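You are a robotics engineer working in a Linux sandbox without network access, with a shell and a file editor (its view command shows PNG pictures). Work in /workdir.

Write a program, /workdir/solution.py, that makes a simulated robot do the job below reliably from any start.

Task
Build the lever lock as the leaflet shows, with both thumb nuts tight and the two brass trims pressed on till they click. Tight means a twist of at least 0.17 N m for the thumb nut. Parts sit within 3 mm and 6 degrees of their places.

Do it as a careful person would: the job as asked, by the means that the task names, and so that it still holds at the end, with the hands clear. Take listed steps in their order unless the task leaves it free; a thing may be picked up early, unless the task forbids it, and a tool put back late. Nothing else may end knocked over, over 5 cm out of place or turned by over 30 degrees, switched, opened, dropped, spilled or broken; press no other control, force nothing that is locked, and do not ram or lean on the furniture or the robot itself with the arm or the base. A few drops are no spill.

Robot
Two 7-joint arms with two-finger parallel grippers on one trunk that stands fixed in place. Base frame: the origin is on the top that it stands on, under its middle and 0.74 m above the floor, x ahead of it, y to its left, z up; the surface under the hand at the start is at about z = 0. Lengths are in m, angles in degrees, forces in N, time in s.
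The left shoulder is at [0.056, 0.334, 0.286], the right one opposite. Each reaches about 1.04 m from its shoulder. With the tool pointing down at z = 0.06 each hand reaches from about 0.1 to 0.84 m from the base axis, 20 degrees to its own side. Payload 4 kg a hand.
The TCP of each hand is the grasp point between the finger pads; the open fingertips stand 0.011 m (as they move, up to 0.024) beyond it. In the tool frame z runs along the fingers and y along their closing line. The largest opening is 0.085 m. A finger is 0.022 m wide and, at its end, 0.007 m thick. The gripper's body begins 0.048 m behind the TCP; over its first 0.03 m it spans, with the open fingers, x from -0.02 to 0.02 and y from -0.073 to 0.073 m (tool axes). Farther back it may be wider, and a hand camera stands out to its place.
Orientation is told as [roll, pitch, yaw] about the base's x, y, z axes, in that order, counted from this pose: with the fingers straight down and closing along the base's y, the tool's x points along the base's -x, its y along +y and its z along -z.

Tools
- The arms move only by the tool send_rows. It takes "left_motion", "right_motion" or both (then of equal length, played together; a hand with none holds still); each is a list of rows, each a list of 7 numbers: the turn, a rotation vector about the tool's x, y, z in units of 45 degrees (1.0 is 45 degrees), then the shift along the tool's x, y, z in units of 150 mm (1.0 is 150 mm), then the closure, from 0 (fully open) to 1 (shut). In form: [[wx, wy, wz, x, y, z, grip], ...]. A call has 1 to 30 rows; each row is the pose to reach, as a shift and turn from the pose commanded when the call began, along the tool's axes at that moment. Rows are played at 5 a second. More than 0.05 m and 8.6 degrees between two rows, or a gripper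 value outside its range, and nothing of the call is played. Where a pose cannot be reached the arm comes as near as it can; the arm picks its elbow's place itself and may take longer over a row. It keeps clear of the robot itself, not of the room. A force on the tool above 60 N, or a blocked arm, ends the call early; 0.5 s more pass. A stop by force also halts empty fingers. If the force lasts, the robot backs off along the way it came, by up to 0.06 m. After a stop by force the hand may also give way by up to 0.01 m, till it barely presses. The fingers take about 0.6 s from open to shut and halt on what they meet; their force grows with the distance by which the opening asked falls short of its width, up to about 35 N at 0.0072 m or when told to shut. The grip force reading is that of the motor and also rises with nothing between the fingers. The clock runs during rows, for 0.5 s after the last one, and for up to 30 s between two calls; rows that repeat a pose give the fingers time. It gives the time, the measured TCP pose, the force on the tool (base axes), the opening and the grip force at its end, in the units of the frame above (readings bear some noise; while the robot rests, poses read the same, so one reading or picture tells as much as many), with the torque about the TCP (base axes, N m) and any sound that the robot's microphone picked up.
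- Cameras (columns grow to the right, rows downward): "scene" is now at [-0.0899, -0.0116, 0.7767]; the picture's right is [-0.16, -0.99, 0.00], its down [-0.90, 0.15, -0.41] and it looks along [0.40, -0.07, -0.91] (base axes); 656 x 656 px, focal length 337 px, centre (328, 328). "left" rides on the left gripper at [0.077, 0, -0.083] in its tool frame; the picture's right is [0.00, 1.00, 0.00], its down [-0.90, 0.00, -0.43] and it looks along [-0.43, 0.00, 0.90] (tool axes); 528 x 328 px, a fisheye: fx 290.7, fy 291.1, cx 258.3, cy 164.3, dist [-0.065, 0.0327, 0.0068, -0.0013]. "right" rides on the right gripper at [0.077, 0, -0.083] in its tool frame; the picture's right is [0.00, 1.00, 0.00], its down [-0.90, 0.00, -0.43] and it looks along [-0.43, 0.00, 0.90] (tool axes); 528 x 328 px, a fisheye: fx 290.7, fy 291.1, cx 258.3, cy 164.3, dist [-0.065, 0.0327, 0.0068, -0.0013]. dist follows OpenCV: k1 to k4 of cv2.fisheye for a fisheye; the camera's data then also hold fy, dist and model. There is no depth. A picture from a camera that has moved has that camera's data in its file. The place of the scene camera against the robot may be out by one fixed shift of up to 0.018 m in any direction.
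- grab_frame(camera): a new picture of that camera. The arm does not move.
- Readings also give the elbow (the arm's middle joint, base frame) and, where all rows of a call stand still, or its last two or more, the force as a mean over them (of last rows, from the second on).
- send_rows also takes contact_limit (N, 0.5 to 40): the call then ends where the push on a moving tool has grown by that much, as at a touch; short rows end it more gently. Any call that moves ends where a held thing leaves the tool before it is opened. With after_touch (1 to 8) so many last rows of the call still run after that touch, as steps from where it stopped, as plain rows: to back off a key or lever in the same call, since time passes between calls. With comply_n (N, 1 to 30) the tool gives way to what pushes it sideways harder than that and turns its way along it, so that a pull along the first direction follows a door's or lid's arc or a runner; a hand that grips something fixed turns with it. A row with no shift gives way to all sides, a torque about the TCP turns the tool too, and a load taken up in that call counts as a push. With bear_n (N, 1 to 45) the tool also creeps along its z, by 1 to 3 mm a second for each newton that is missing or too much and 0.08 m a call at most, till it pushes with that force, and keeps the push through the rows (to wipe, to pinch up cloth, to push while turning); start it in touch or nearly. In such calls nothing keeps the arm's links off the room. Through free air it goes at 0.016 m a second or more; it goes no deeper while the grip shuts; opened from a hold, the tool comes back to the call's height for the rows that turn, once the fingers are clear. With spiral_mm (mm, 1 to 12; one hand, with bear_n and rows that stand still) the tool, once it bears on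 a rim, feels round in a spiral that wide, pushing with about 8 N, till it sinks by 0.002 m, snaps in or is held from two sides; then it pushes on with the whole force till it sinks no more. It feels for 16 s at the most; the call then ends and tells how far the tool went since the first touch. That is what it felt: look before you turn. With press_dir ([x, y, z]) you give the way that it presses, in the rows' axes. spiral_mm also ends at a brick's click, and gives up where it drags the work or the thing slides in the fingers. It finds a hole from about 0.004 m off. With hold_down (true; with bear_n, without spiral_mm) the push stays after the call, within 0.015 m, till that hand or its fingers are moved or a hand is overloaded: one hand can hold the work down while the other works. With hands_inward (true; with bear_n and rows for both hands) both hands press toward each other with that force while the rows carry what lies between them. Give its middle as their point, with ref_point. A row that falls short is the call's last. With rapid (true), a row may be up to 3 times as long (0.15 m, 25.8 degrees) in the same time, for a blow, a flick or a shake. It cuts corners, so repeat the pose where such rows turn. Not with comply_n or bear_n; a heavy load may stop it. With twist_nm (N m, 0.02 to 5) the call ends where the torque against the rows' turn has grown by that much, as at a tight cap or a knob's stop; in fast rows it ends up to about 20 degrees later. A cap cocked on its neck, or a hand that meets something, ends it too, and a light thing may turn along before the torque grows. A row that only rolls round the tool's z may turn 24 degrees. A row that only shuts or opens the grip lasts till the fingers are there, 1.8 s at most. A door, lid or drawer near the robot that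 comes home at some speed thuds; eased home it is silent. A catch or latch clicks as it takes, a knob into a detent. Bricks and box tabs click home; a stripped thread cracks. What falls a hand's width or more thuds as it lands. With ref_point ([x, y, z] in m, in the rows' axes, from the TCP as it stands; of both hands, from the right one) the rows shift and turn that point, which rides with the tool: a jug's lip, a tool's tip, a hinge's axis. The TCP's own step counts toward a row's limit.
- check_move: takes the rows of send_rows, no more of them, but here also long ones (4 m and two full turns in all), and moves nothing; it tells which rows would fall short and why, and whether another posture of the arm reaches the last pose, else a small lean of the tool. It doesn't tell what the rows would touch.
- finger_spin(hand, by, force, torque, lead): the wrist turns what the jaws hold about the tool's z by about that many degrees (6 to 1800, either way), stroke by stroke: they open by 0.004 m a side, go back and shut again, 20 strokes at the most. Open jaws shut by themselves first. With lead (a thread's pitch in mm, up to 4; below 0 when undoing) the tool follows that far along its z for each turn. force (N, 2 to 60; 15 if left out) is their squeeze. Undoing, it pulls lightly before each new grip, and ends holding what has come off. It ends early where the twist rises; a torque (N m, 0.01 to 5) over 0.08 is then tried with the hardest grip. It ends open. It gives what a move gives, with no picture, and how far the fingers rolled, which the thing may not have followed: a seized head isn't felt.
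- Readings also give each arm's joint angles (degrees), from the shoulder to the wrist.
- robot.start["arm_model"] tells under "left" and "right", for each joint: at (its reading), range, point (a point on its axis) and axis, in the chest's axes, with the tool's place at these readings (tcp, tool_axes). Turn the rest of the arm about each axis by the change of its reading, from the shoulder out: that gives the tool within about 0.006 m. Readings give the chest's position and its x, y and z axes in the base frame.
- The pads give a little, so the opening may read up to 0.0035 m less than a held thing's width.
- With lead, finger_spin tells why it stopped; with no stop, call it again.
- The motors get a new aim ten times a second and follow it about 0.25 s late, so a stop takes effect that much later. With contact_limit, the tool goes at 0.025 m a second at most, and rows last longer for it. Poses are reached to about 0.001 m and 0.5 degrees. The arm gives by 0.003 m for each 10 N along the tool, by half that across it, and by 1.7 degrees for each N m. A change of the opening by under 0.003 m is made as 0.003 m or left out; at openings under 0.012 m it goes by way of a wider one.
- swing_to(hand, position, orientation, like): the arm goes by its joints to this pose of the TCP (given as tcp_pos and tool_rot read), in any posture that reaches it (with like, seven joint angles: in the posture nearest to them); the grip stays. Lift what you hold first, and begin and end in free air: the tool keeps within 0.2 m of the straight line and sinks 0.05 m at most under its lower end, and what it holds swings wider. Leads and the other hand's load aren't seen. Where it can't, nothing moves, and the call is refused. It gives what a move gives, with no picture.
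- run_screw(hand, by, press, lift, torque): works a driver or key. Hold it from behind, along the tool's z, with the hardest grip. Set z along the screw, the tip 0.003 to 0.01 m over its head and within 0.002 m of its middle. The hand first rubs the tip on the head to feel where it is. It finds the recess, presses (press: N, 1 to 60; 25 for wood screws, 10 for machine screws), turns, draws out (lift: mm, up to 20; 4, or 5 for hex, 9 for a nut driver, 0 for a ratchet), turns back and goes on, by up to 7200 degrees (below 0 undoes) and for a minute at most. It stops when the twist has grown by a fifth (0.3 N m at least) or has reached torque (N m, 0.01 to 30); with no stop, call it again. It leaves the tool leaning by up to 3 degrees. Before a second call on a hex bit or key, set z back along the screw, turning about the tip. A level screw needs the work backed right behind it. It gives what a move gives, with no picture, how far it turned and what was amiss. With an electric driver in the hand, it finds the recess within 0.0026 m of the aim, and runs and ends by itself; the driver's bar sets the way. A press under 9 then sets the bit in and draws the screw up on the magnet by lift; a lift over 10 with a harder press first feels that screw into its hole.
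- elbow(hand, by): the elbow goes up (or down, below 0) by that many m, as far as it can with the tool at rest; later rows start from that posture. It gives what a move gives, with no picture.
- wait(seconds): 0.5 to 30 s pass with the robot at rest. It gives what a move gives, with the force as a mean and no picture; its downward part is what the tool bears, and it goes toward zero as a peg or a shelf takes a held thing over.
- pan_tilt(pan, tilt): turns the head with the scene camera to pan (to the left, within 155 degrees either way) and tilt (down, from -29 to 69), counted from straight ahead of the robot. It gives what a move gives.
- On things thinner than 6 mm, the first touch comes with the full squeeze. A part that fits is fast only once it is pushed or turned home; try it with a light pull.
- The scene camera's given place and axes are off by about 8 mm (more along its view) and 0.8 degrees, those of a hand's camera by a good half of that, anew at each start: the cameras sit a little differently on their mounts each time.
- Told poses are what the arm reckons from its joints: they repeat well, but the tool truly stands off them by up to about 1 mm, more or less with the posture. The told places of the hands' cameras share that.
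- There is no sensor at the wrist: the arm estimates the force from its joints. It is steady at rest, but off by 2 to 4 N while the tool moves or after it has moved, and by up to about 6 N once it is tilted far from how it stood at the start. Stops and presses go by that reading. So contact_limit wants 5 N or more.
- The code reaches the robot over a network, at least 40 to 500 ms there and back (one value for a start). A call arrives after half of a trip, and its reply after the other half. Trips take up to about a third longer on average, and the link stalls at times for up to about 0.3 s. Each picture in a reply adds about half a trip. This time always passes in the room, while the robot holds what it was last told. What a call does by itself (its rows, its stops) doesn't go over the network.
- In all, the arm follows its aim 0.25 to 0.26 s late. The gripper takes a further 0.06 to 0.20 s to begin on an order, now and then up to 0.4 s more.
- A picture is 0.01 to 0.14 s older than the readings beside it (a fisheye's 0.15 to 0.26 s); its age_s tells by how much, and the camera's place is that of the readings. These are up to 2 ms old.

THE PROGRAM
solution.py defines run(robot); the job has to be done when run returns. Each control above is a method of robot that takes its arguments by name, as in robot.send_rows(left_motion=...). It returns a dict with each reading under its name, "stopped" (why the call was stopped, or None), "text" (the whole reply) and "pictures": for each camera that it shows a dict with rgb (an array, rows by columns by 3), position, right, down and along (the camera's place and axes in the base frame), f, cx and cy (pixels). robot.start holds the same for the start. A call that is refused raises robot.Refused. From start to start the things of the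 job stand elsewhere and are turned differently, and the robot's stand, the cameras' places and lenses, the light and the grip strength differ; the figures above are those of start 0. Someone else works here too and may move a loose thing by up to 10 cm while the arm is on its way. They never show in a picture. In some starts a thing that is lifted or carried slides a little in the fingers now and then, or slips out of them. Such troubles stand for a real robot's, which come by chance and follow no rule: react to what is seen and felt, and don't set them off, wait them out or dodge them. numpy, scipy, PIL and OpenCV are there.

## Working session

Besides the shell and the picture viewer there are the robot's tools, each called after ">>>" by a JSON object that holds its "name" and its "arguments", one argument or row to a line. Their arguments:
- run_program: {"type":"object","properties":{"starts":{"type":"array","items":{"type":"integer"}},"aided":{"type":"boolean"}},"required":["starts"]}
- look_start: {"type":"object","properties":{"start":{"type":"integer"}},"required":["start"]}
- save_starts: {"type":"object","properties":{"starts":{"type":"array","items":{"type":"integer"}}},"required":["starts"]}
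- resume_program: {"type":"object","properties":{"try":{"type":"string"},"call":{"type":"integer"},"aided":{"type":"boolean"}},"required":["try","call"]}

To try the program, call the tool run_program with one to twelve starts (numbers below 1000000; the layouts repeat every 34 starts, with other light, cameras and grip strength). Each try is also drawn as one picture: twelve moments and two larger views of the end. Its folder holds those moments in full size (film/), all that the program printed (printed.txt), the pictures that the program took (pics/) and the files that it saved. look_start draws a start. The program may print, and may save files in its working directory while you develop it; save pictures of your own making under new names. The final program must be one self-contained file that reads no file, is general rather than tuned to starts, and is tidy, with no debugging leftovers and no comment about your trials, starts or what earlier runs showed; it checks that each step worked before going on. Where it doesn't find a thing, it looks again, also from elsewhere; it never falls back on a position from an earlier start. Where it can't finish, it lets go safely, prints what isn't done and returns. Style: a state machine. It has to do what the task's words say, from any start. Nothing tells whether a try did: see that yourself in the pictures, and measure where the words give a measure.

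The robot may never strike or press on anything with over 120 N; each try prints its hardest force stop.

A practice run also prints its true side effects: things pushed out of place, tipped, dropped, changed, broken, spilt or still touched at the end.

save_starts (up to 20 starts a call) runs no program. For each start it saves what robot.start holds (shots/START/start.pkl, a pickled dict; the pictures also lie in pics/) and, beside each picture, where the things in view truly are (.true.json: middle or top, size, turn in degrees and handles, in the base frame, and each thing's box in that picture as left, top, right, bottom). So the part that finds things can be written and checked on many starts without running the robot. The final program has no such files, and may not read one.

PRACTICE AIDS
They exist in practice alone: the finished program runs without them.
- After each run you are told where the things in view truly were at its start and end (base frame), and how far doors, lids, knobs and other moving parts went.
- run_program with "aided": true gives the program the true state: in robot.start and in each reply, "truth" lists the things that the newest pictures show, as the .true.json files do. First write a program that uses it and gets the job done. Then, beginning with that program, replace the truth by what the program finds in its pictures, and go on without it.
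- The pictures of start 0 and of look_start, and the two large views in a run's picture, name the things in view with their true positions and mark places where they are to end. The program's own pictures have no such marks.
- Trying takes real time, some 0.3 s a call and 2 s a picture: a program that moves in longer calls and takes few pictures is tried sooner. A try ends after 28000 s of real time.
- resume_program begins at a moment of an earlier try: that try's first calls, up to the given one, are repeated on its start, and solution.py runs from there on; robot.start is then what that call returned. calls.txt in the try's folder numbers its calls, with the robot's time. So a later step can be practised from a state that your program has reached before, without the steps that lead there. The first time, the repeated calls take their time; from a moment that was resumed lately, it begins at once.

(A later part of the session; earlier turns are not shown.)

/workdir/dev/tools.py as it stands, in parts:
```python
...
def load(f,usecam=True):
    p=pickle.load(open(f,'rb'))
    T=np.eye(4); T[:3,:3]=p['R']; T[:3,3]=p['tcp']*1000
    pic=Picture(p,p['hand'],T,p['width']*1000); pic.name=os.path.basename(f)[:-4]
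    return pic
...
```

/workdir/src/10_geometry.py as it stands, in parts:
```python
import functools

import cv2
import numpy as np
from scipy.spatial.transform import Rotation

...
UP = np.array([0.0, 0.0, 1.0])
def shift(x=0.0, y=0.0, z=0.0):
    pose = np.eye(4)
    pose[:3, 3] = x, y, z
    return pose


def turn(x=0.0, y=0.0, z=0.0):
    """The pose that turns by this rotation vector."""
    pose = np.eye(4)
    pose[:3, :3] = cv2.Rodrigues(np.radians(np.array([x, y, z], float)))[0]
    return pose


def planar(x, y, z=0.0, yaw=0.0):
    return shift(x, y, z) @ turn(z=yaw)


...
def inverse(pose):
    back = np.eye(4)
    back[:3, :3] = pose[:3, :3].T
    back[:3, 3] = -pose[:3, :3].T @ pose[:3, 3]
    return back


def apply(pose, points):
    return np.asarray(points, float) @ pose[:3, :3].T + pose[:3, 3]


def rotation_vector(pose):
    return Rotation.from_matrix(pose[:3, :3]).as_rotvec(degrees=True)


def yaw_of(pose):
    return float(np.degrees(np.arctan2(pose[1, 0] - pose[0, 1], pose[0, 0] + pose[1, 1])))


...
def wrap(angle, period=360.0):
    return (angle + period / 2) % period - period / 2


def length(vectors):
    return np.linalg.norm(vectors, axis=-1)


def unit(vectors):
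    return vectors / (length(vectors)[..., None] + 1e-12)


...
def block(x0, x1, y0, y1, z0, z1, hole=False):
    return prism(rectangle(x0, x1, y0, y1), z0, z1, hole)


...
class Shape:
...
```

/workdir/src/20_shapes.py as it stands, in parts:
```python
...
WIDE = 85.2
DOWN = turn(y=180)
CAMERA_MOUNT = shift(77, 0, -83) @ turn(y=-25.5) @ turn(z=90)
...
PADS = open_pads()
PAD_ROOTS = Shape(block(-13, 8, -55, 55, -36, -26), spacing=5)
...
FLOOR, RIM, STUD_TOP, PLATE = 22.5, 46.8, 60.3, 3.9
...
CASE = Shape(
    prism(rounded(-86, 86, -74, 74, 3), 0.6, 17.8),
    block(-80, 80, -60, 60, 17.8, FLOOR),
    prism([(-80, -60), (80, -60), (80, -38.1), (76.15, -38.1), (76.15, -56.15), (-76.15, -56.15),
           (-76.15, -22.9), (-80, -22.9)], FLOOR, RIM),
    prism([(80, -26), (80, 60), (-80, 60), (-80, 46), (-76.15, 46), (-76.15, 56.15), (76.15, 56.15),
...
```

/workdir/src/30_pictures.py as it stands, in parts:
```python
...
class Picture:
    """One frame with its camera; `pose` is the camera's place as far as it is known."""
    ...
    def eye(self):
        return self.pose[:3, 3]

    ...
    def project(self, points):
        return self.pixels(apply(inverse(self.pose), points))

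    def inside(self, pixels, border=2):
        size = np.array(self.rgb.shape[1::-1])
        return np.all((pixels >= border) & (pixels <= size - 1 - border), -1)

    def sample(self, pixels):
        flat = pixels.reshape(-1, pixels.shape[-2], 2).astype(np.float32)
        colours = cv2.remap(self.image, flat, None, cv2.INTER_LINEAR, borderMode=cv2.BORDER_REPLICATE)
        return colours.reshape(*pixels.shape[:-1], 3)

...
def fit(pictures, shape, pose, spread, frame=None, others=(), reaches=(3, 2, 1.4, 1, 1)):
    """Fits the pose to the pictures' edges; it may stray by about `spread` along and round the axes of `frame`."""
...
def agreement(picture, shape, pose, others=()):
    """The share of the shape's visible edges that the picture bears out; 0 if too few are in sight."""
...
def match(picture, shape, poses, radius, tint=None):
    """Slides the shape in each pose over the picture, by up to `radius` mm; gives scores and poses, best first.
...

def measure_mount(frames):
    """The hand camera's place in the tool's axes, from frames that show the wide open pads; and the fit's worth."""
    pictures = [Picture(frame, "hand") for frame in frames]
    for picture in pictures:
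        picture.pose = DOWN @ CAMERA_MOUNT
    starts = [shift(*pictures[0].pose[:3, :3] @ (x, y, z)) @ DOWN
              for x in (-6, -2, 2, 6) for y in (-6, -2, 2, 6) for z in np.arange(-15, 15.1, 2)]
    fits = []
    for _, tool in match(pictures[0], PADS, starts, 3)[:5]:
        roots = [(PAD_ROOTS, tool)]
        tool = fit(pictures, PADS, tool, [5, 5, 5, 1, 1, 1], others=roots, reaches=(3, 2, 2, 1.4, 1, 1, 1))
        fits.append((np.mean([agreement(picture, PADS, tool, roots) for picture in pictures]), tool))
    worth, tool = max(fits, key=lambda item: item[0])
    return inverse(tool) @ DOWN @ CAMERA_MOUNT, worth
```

```bash
cd /workdir && cat > src/50_limb.py <<'E'


# ----------------------------------------------------------------------------------------------
# The arms' kinematics, and routes that keep clear of the workplace and the robot
# ----------------------------------------------------------------------------------------------

class Trouble(Exception):
    """A step did not go as planned."""


def tool_at(point, yaw, lean=0.0):
    """A tool pose that points down; a positive lean tips the wrist toward the hand's camera."""
    return planar(*point, yaw) @ turn(y=-lean) @ DOWN


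def between(start, end, share):
    pose = start @ turn(*rotation_vector(inverse(start) @ end) * share)
    pose[:3, 3] = start[:3, 3] + (end[:3, 3] - start[:3, 3]) * share
    return pose


def zyz(rotation, flipped):
    """Three angles about z, y and z again; `flipped` picks the set whose middle angle is negative."""
    r, sign = rotation, -1 if flipped else 1
    return np.degrees([np.arctan2(sign * r[1, 2], sign * r[0, 2]), sign * np.arccos(np.clip(r[2, 2], -1, 1)),
                       np.arctan2(sign * r[2, 1], -sign * r[2, 0])])


class Limb:
    """One arm's joints, from the model that the robot tells."""

    def __init__(self, model, chest):
        self.points, self.axes = (np.array(model["point"]) + chest) * 1000, unit(np.array(model["axis"]))
        self.at, self.limit = np.array(model["at"]), np.array(model["range"])[:, 1]
        self.tool = shift(*(np.array(model["tcp"]) + chest) * 1000)
        self.tool[:3, :3] = Rotation.from_matrix(np.array(model["tool_axes"]).T).as_matrix()
        sign = -np.sign(self.axes[0, 2])
        self.signs = np.array([-sign, 1, sign, 1, sign, 1, sign])
        self.shoulder = np.r_[self.points[0, :2], self.points[1, 2]]
        self.upper = abs((self.points[3] - self.points[1]) @ self.axes[2])
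        self.fore = abs((self.points[5] - self.points[3]) @ self.axes[4])
        self.hand = abs((self.tool[:3, 3] - self.points[5]) @ self.axes[6])

    def frames(self, joints):
        """Each joint's point and axis, and the tool's pose."""
        motion, points, axes = np.eye(4), [], []
        for point, axis, angle in zip(self.points, self.axes, joints - self.at):
            points.append(apply(motion, point))
            axes.append(motion[:3, :3] @ axis)
            step = turn(*axis * angle)
            step[:3, 3] = point - step[:3, :3] @ point
            motion = motion @ step
        return np.array(points), np.array(axes), motion @ self.tool

    def bearing(self, point):
        return float(np.degrees(np.arctan2(*(point[:2] - self.shoulder[:2])[::-1])))

    def bend(self, tool):
        """The elbow's angle for this tool pose; 0 or 180 where it is out of reach."""
        span = length(tool[:3, 3] - self.hand * tool[:3, 2] - self.shoulder)
        cosine = (span ** 2 - self.upper ** 2 - self.fore ** 2) / (2 * self.upper * self.fore)
        return float(np.degrees(np.arccos(np.clip(cosine, -1, 1))))

    def sketch(self, tool, swivel=0.0, flipped=False):
        """Rough joint angles for the pose, with the elbow swung aside by `swivel` from straight up."""
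        bend = self.bend(tool)
        way = unit(tool[:3, 3] - self.hand * tool[:3, 2] - self.shoulder)
        up = turn(*way * swivel)[:3, :3] @ unit(UP - way * way[2])
        rise = np.arctan2(self.fore * np.sin(np.radians(bend)), self.upper + self.fore * np.cos(np.radians(bend)))
        z, y = np.cos(rise) * way + np.sin(rise) * up, np.cross(up, way)
        upper = np.c_[np.cross(y, z), y, z]
        shoulder = min(zyz(upper, False), zyz(upper, True), key=lambda angles: abs(angles[2]))
        wrist = zyz((upper @ turn(y=bend)[:3, :3]).T @ (tool @ turn(z=180))[:3, :3], flipped)
        return np.r_[shoulder, bend, wrist] * self.signs

    def solve(self, joints, tool):
        """The joint angles next to the given ones that reach the pose."""
        for _ in range(3):
            points, axes, now = self.frames(joints)
            slopes = np.r_[np.radians(np.cross(axes, now[:3, 3] - points)).T, 5 * axes.T]
            error = np.r_[tool[:3, 3] - now[:3, 3], 5 * rotation_vector(tool @ inverse(now))]
            joints = joints + slopes.T @ np.linalg.solve(slopes @ slopes.T + 0.01 * np.eye(6), error)
        return joints

    def easy(self, joints):
        """Whether the posture keeps away from the joints' ends and from a straight elbow or wrist."""
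        within = np.all(np.abs(joints) <= self.limit - (10, 5, 10, 2.5, 10, 5, 12))
        return bool(within and joints[3] >= 22 and abs(joints[5]) >= 14)


# Balls (x, y, z, radius) round the hand, in the tool's axes; the last three stand for the fingers.
HAND_BALLS = np.array([(0, 0, -260, 48), (0, 0, -210, 45), (0, 0, -160, 43), (0, 0, -115, 42),
                       (58, 22, -155, 30), (58, -22, -155, 30), (80, 0, -100, 22), (-42, 0, -102, 26),
                       (0, 50, -75, 26), (0, -50, -75, 26), (0, 48, -15, 30), (0, -48, -15, 30), (0, 0, 0, 26)])
NO_LOAD = np.zeros((0, 4))
TRAVEL_HEIGHT = 110
LEAFLET_FOOT, LEAFLET_SLOPE, LEAFLET_TOP, WALL = 228, np.radians(30), 262, 440


def hand_balls(tool, load=NO_LOAD):
    balls = np.r_[HAND_BALLS, load]
    return np.c_[apply(tool, balls[:, :3]), balls[:, 3]]


def arm_balls(limb, joints, load=NO_LOAD):
    """Balls round the upper arm (the first seven), the forearm (the next five), the hand and its load."""
    points, _, tool = limb.frames(joints)
    return np.r_[np.c_[np.linspace(points[1], points[3], 7), np.full(7, 58)],
                 np.c_[np.linspace(points[3], points[5], 6)[1:], np.full(5, 54)], hand_balls(tool, load)]


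def ball_gap(first, second):
    return float((cdist(first[:, :3], second[:, :3]) - first[:, 3:] - second[:, 3]).min())


def raised(tool, load=NO_LOAD, height=TRAVEL_HEIGHT + 4):
    """The pose straight above this one from which hand and load pass over all that lies on the bench."""
    balls = hand_balls(tool, load)
    return shift(z=max(0.0, height - (balls[:, 2] - balls[:, 3]).min())) @ tool


class Room:
    """What stands round the case (wall, leaflets, the neighbours' kits) and the robot's fixed parts."""

    def __init__(self, case, limbs):
        self.back = inverse(case)
        self.posts = [((0, 0), 32, 900), ((0, 0), 56, 62), *((limb.shoulder[:2], 50, 300) for limb in limbs)]

    def workplace(self, points):
        """Each point's distance from the workplace's fixed things."""
        def corner(*gaps):
            return length(np.maximum(np.stack(gaps, -1), 0)) + np.minimum(np.max(gaps, 0), 0)

        x, y, z = np.moveaxis(apply(self.back, points), -1, 0)
        before = (LEAFLET_FOOT - y) * np.cos(LEAFLET_SLOPE) + z * np.sin(LEAFLET_SLOPE)
        beside = np.min([np.abs(x - 2) - 218, 425 - x, x + 620], 0)
        leaflets = corner(np.maximum(before, z - LEAFLET_TOP), beside)
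        return np.min([WALL - y, leaflets, corner(410 - x, z - 50), corner(x + 560, z - 130)], 0)

    def robot(self, points):
        """Each point's distance from the trunk and the arms' feet."""
        return np.min([np.maximum(length(points[..., :2] - place) - radius, points[..., 2] - top)
                       for place, radius, top in self.posts], 0)

    def gap(self, balls):
        """An arm's least distance from the room, the robot's fixed parts and itself."""
        centres, radii = balls[:, :3], balls[:, 3]
        return min((self.workplace(centres) - radii).min(), (self.robot(centres[3:]) - radii[3:]).min(),
                   ball_gap(balls[:5], balls[12:]))

    def stance(self, limb, tools, gap=4.0):
        """Postures along the tool poses, taken one after the other; None if there are no easy, clear ones."""
        for swivel, flipped in itertools.product((0, 12, -12, 25, -25, 40, -40), (False, True)):
            if not all(limb.easy(limb.sketch(tool, swivel, flipped)) for tool in (tools[-1], tools[0])):
                continue
            path = [limb.solve(limb.sketch(tools[0], swivel, flipped), tools[0])]
            for start, end in zip(tools, tools[1:]):
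                path += [limb.solve(path[-1], between(start, end, 0.5))]
                path += [limb.solve(path[-1], end)]
            if all(limb.easy(joints) and self.gap(arm_balls(limb, joints)[:-3]) >= gap for joints in path):
                return path
        return None

    def route(self, limb, start, goal, load=NO_LOAD, other=None):
        """Postures to swing through from start to goal, and the balls swept; None if there is no way."""
        def gap(balls):
            return min(self.gap(balls), np.inf if other is None else ball_gap(balls, other) - 20,
                       (balls[:, 2] - balls[:, 3]).min() - TRAVEL_HEIGHT + 20)

        ends = [gap(arm_balls(limb, joints, load)) - 2 for joints in (start, goal)]
        for stops in sorted(self._detours(limb, start, goal), key=lambda way: np.abs(np.diff(way, axis=0)).max(1).sum()):
            legs = [np.linspace(a, b, int(np.abs(b - a).max() / 5) + 3) for a, b in zip(stops, stops[1:])]
            swept = []
            for joints in np.concatenate(legs):
                swept.append(arm_balls(limb, joints, load))
                nearness = [length(joints - end) / 3 for end in (start, goal)]
                if gap(swept[-1]) < min(15, *np.add(ends, nearness)):
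                    break
            else:
                return [joints for a, b in zip(stops, stops[1:]) for joints in self._hops(limb, a, b)], np.concatenate(swept)
        return None

    @staticmethod
    def tucked(limb, joints, radius, height):
        """The posture with the hand upright at this radius and height, facing the way that these joints do."""
        bearing = np.radians(limb.bearing(limb.frames(joints)[0][5]))
        point = [*limb.shoulder[:2] + radius * np.array([np.cos(bearing), np.sin(bearing)]), height]
        return np.r_[limb.sketch(tool_at(point, 0))[:6], joints[6]]

    def _detours(self, limb, start, goal):
        yield [start, goal]
        radii = [length(limb.frames(joints)[0][5, :2] - limb.shoulder[:2]) for joints in (start, goal)]
        for radius, height in itertools.product((None, 420, 300, 220, 170), (200, 340)):
            a, b = (self.tucked(limb, joints, radius or min(own, 620), height) for joints, own in zip((start, goal), radii))
            yield from ([start, (a + b) / 2, goal], [start, a, goal], [start, b, goal], [start, a, b, goal])

    def _hops(self, limb, start, goal):
        """Splits a swing until the tool keeps near the straight line and hardly tilts in each part."""
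        middle = (start + goal) / 2
        a, b, c = (limb.frames(joints)[2][:3, 3] for joints in (start, middle, goal))
        if length(b - (a + c) / 2) < 120 and b[2] > min(a[2], c[2]) - 25:
            return [goal]
        return self._hops(limb, start, middle) + self._hops(limb, middle, goal)
E
cat > src/60_arm.py <<'E'


# ----------------------------------------------------------------------------------------------
# The robot's controls
# ----------------------------------------------------------------------------------------------

class Arm:
    def __init__(self, cell, side):
        self.cell, self.side = cell, side
        self.limb = Limb(cell.reading["arm_model"][side], np.array(cell.reading["chest position"]))
        self.aim, self.asked_opening = self.tool, WIDE
        self.mount, self.frames = CAMERA_MOUNT, []
        self.load = NO_LOAD

    def read(self, name):
        return np.array(self.cell.reading[f"{self.side}_{name}"], float)

    @property
    def tool(self):
        pose = shift(*self.read("tcp_pos") * 1000)
        pose[:3, :3] = Rotation.from_euler("xyz", self.read("tool_rot"), degrees=True).as_matrix()
        return pose @ DOWN

    @property
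    def opening(self):
        return float(self.read("width")) * 1000

    @property
    def joints(self):
        return self.read("joint angles")

    @property
    def balls(self):
        return arm_balls(self.limb, self.joints, self.load)

    def play(self, poses, opening=None, **options):
        """Plays one row for each pose; tells why the call was stopped, if it was."""
        if opening is not None:
            self.asked_opening = opening
        closure = float(np.clip(1 - self.asked_opening / WIDE, 0, 1))
        steps = [inverse(self.aim) @ pose for pose in poses]
        rows = [[*(rotation_vector(step) / 45).tolist(), *(step[:3, 3] / 150).tolist(), closure] for step in steps]
        reply = self.cell.call("send_rows", **{f"{self.side}_motion": rows}, **options)
        astray = length(self.tool[:3, 3] - poses[-1][:3, 3]) > 15 or {"bear_n", "comply_n"} & set(options)
        self.aim = self.tool if reply["stopped"] or astray else poses[-1]
        return reply["stopped"]

    def move(self, target, opening=None, step=45.0, rest=0, **options):
        """Goes straight to the target, `step` mm a row."""
        start, change = self.aim, inverse(self.aim) @ target
        count = int(max(length(change[:3, 3]) / step, length(rotation_vector(change)) / 8)) + 1
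        poses = [between(start, target, (row + 1) / count) for row in range(count)] + [target] * rest
        for first in range(0, len(poses), 30):
            stopped = self.play(poses[first:first + 30], opening, **options)
            if stopped:
                return stopped
        return None

    def swing(self, joints, tool=None):
        tool = self.limb.frames(joints)[2] if tool is None else tool
        angles = Rotation.from_matrix((tool @ DOWN)[:3, :3]).as_euler("xyz", degrees=True)
        reply = self.cell.call("swing_to", hand=self.side, position=(tool[:3, 3] / 1000).tolist(),
                               orientation=angles.tolist(), like=joints.tolist())
        self.aim = self.tool if reply["stopped"] else tool
        if reply["stopped"]:
            raise Trouble(f"the {self.side} arm was stopped on its way: {reply['stopped']}")

    def rise(self):
        above = raised(self.aim, self.load)
        if above[2, 3] > self.aim[2, 3] + 3:
            self.move(above, step=25)

    def calibrate(self, frame):
        """Improves the camera's place with one more frame that shows the open fingers."""
        self.frames.append(frame)
        self.mount, worth = measure_mount(self.frames, self.mount if self.mount is not CAMERA_MOUNT else None)
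        if worth < 0.62:
            self.mount, self.frames = CAMERA_MOUNT, []

    def look(self):
        time.sleep(0.3)
        frame = self.cell.call("grab_frame", camera=self.side)["pictures"][self.side]
        if self.opening > WIDE - 0.6 and len(self.frames) < 8:
            self.calibrate(frame)
        picture = Picture(frame, self.side, self.tool, self.opening)
        picture.pose = self.tool @ self.mount
        return picture


class Cell:
    """The robot with both arms, in its room."""

    def __init__(self, robot):
        self.robot, self.reading = robot, robot.start
        self.arms = [Arm(self, side) for side in ("left", "right")]
        self.room = None

    def call(self, name, **arguments):
        try:
            reply = getattr(self.robot, name)(**arguments)
        except self.robot.Refused as refusal:
            raise Trouble(f"{name} was refused: {refusal}") from None
        if "left_tcp_pos" in reply:
            self.reading = reply
        return reply

    def other(self, arm):
        return self.arms[arm is self.arms[0]]

    def travel(self, arm, tools):
        """Takes the hand to the first pose, in a posture from which it can go straight on to the others."""
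        path = self.room.stance(arm.limb, tools)
        if path is None:
            raise Trouble(f"the {arm.side} hand does not reach there")
        arm.rise()
        route = self.room.route(arm.limb, arm.joints, path[0], arm.load)
        if route is None:
            raise Trouble(f"the {arm.side} hand finds no way there")
        stops, swept = route
        self.make_way(self.other(arm), np.concatenate([swept, *(arm_balls(arm.limb, joints) for joints in path)]))
        for joints in stops[:-1]:
            arm.swing(joints)
        arm.swing(stops[-1], tools[0])

    def make_way(self, arm, swept):
        """Parks the arm clear of the swept balls, if it is among them."""
        if ball_gap(arm.balls, swept) > 35:
            return
        arm.rise()
        spots = []
        for bearing, radius, height in itertools.product(range(-160, 161, 16), (200, 300, 420), (340, 460)):
            joints = self.room.tucked(arm.limb, np.r_[bearing, 20, 0, 90, 0, 70, arm.joints[6]], radius, height)
            balls = arm_balls(arm.limb, joints, arm.load)
            gap = ball_gap(balls, swept)
            if gap > 35 and self.room.gap(balls) > 20:
                spots.append((np.abs(joints - arm.joints).max() - 0.4 * min(gap, 250), joints))
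        for _, joints in sorted(spots, key=lambda spot: spot[0])[:20]:
            route = self.room.route(arm.limb, arm.joints, joints, arm.load, self.other(arm).balls)
            if route:
                for stop in route[0]:
                    arm.swing(stop)
                return
        raise Trouble(f"the {arm.side} arm cannot make way")
E
python - <<'E'
s=open('/workdir/src/10_geometry.py').read()
s=s.replace("import functools\n","import functools\nimport itertools\nimport time\n").replace("from scipy.spatial.transform","from scipy.spatial.distance import cdist\nfrom scipy.spatial.transform")
open('/workdir/src/10_geometry.py','w').write(s)
s=open('/workdir/src/30_pictures.py').read()
a=s.index("def measure_mount")
s=s[:a]+'''def measure_mount(frames, guess=None):
    """The hand camera's place in the tool's axes, from frames that show the wide open pads; and the fit's worth."""
    pictures = [Picture(frame, "hand") for frame in frames]
    camera = DOWN @ CAMERA_MOUNT
    for picture in pictures:
        picture.pose = camera
    if guess is None:
        grid = itertools.product((-6, -2, 2, 6), (-6, -2, 2, 6), range(-15, 16, 2))
        starts = [tool for _, tool in match(pictures[0], PADS, [shift(*camera[:3, :3] @ p) @ DOWN for p in grid], 3)[:5]]
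    else:
        starts = [camera @ inverse(guess)]
    fits = []
    for tool in starts:
        roots = [(PAD_ROOTS, tool)]
        tool = fit(pictures, PADS, tool, [5, 5, 5, 1, 1, 1], others=roots, reaches=(3, 2, 2, 1.4, 1, 1, 1, 1, 1))
        fits.append((np.mean([agreement(picture, PADS, tool, roots) for picture in pictures]), tool))
    worth, tool = max(fits, key=lambda item: item[0])
    return inverse(tool) @ camera, worth
'''
open('/workdir/src/30_pictures.py','w').write(s)
s=open('/workdir/src/20_shapes.py').read()
s+='''CASE_OUTLINE = Shape(block(-86, 86, -74, 74, 0, 17.8), block(-80, 80, -60, 60, 17.8, RIM),
                     block(-76, 76, -56, 56, FLOOR, RIM, hole=True), spacing=5)
'''
open('/workdir/src/20_shapes.py','w').write(s)
E
cat > src/40_finding.py <<'E'


# ----------------------------------------------------------------------------------------------
# Finding the case
# ----------------------------------------------------------------------------------------------

def case_guesses(picture):
    """Poses at which the picture may show the case, the likeliest first."""
    tiles = np.array(list(itertools.product(range(-100, 900, 130), range(-900, 950, 130), [0])), float)
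    tiles = tiles[picture.inside(picture.project(tiles), 10)]
    found = [match(picture, CASE_OUTLINE, [planar(*tile, yaw) for yaw in range(0, 180, 6)], 75)[0] for tile in tiles]
    guesses = []
    for _, pose in sorted(found, key=lambda item: -item[0])[:5]:
        for flip in (0, 180):
            near = match(picture, CASE, [pose @ turn(z=flip + yaw) for yaw in (-3, 0, 3)], 12)[0][1]
            near = fit([picture], CASE, near, [10, 10, 3, 0, 0, 10])
            guesses.append((agreement(picture, CASE, near) + 0.15 * paper_behind(picture, near), near))
    return sorted(guesses, key=lambda item: -item[0])


def paper_behind(picture, case):
    """How bright the picture is where the leaflet stands behind a case in this pose, from 0 to 1."""
    x, z = np.meshgrid(np.linspace(-180, 180, 19), np.linspace(10, 150, 8))
    pixels = picture.project(apply(case, np.dstack([x, LEAFLET_FOOT + z * np.tan(LEAFLET_SLOPE), z])))
    return float(np.median(picture.sample(pixels).min(2))) / 255
E
cat > /tmp/t.py <<'E'
exec(open('/workdir/dev/tools.py').read())
C=pickle.load(open('/workdir/dev/cases.pkl','rb'))
for s in list(range(34))[int(sys.argv[1])::2]:
    st=pickle.load(open(f'/workdir/shots/{s}/start.pkl','rb'))
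    pic=Picture(st['pictures']['scene'],'scene'); t=time.time()
    g=case_guesses(pic)
    print(s,'%.0fs'%(time.time()-t),[(round(w,2),int(length(T[:2,3]-C[s][:2,3])),int(wrap(yaw_of(T)-yaw_of(C[s])))) for w,T in g[:6]],flush=True)
E
export OMP_NUM_THREADS=1 OPENBLAS_NUM_THREADS=1; python /tmp/t.py 0 > /tmp/o0 & python /tmp/t.py 1 > /tmp/o1; wait; cat /tmp/o0 /tmp/o1
```

```text
0 8s [(0.89, 0, 0), (0.65, 1, -179), (0.6, 469, -15), (0.54, 473, 164), (0.45, 147, 1), (0.45, 147, 1)]
2 8s [(0.76, 0, 0), (0.76, 0, 0), (0.75, 0, 0), (0.58, 2, -179), (0.58, 0, -179), (0.58, 0, -179)]
4 8s [(0.87, 0, 0), (0.66, 0, -179), (0.54, 186, 0), (0.51, 188, 2), (0.44, 43, 88), (0.42, 31, -93)]
6 8s [(0.91, 0, 0), (0.68, 0, 179), (0.48, 147, -5), (0.48, 155, -3), (0.48, 146, -5), (0.45, 146, 177)]
8 8s [(0.9, 0, 0), (0.9, 0, 0), (0.68, 0, -179), (0.66, 1, -179), (0.55, 19, -179), (0.55, 21, 2)]
10 8s [(0.8, 3, 0), (0.6, 3, -179), (0.49, 172, 0), (0.49, 166, 0), (0.46, 457, 91), (0.44, 201, 86)]
12 8s [(0.9, 0, 0), (0.66, 0, -179), (0.45, 32, -81), (0.44, 42, 98), (0.4, 462, 92), (0.39, 258, 93)]
14 7s [(0.9, 0, 0), (0.89, 0, 0), (0.7, 0, -179), (0.69, 0, -179), (0.59, 319, 0), (0.59, 318, 1)]
16 7s [(0.81, 0, 0), (0.81, 0, 0), (0.64, 0, -179), (0.64, 0, -179), (0.58, 322, 0), (0.52, 323, -179)]
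18 9s [(0.85, 0, 0), (0.62, 0, -179), (0.5, 145, -4), (0.5, 145, -4), (0.49, 150, 0), (0.48, 736, -25)]
20 9s [(0.86, 0, 0), (0.84, 0, 0), (0.62, 1, 179), (0.61, 2, -179), (0.48, 184, -9), (0.48, 599, 88)]
22 7s [(0.78, 0, 0), (0.62, 521, -176), (0.59, 6, 178), (0.58, 518, 4), (0.49, 606, 0), (0.42, 607, -179)]
24 9s [(0.88, 0, 0), (0.58, 3, 179), (0.51, 178, -6), (0.5, 178, -6), (0.46, 42, -90), (0.45, 178, 173)]
26 7s [(0.81, 0, 0), (0.63, 1, 179), (0.59, 453, 6), (0.57, 449, 3), (0.55, 453, -173), (0.54, 454, -170)]
28 9s [(0.88, 0, 0), (0.68, 0, -179), (0.64, 16, 0), (0.57, 16, -179), (0.51, 178, 3), (0.51, 178, 3)]
30 9s [(0.87, 0, 0), (0.87, 0, 0), (0.67, 0, -179), (0.66, 0, -179), (0.48, 590, 0), (0.47, 607, 179)]
32 9s [(0.93, 0, 0), (0.71, 7, 0), (0.68, 0, -179), (0.55, 16, -179), (0.46, 201, 179), (0.45, 192, 0)]
1 8s [(0.84, 0, 0), (0.62, 1, 179), (0.53, 138, -4), (0.52, 144, 0), (0.48, 142, 176), (0.48, 144, 179)]
3 7s [(0.86, 0, 0), (0.85, 1, -1), (0.67, 0, -179), (0.65, 526, -177), (0.64, 527, 6), (0.61, 1, 178)]
5 7s [(0.78, 1, 0), (0.68, 5, -3), (0.64, 2, 179), (0.6, 313, 0), (0.6, 314, 1), (0.58, 6, 176)]
7 7s [(0.86, 0, 0), (0.86, 0, 0), (0.86, 0, 0), (0.68, 0, -179), (0.67, 0, -179), (0.67, 0, -179)]
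9 8s [(0.88, 1, 0), (0.88, 1, 0), (0.67, 1, -179), (0.66, 0, 179), (0.5, 185, 0), (0.45, 28, -90)]
11 8s [(0.91, 0, 0), (0.67, 0, 179), (0.5, 620, 7), (0.47, 619, -174), (0.45, 247, -140), (0.4, 492, 5)]
13 8s [(0.85, 0, 0), (0.85, 0, 0), (0.65, 1, -179), (0.62, 2, -179), (0.6, 438, -5), (0.6, 420, 175)]
15 8s [(0.91, 0, 0), (0.91, 0, 0), (0.71, 0, -179), (0.71, 0, -179), (0.6, 431, 174), (0.58, 449, -6)]
17 7s [(0.85, 0, 0), (0.85, 0, 0), (0.68, 1, -178), (0.67, 1, 179), (0.64, 421, 6), (0.62, 424, 6)]
19 6s [(0.83, 0, 0), (0.83, 0, 0), (0.82, 0, 0), (0.66, 0, -179), (0.66, 0, -179), (0.65, 0, -179)]
21 7s [(0.87, 0, 0), (0.87, 0, 0), (0.68, 0, -179), (0.68, 0, -179), (0.61, 423, 7), (0.61, 424, 6)]
23 9s [(0.88, 0, 0), (0.62, 0, 179), (0.5, 193, -2), (0.49, 195, 179), (0.47, 43, -92), (0.42, 259, 0)]
25 9s [(0.91, 0, 0), (0.69, 0, 179), (0.51, 172, -2), (0.5, 606, -20), (0.46, 139, -5), (0.46, 143, 176)]
27 9s [(0.9, 0, 0), (0.61, 5, 179), (0.53, 143, 2), (0.5, 143, -177), (0.47, 688, -26), (0.43, 676, 153)]
29 7s [(0.91, 19, 0), (0.9, 19, 0), (0.72, 19, -179), (0.71, 18, -178), (0.62, 437, 7), (0.61, 311, 2)]
31 8s [(0.85, 0, 0), (0.85, 0, 0), (0.69, 0, 179), (0.68, 0, 179), (0.53, 596, 172), (0.49, 585, -3)]
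33 9s [(0.86, 0, 0), (0.64, 0, -179), (0.44, 152, 0), (0.43, 184, 0), (0.43, 157, 178), (0.43, 182, 0)]
```

```bash
cd /workdir && ls && wc -l src/* dev/*.py
```

```text
dev
mont.py
pics
runs
shots
show.py
solution.py
src
start0
v
  193 src/10_geometry.py
   80 src/20_shapes.py
  219 src/30_pictures.py
   25 src/40_finding.py
  203 src/50_limb.py
  143 src/60_arm.py
   34 dev/ba0.py
   79 dev/ba1.py
   51 dev/ba2.py
   40 dev/base0.py
   30 dev/bot.py
   23 dev/cam.py
   38 dev/fing.py
   28 dev/fing2.py
   10 dev/parts0.py
   62 dev/parts1.py
   21 dev/scene0.py
   48 dev/tools.py
 1327 total
```

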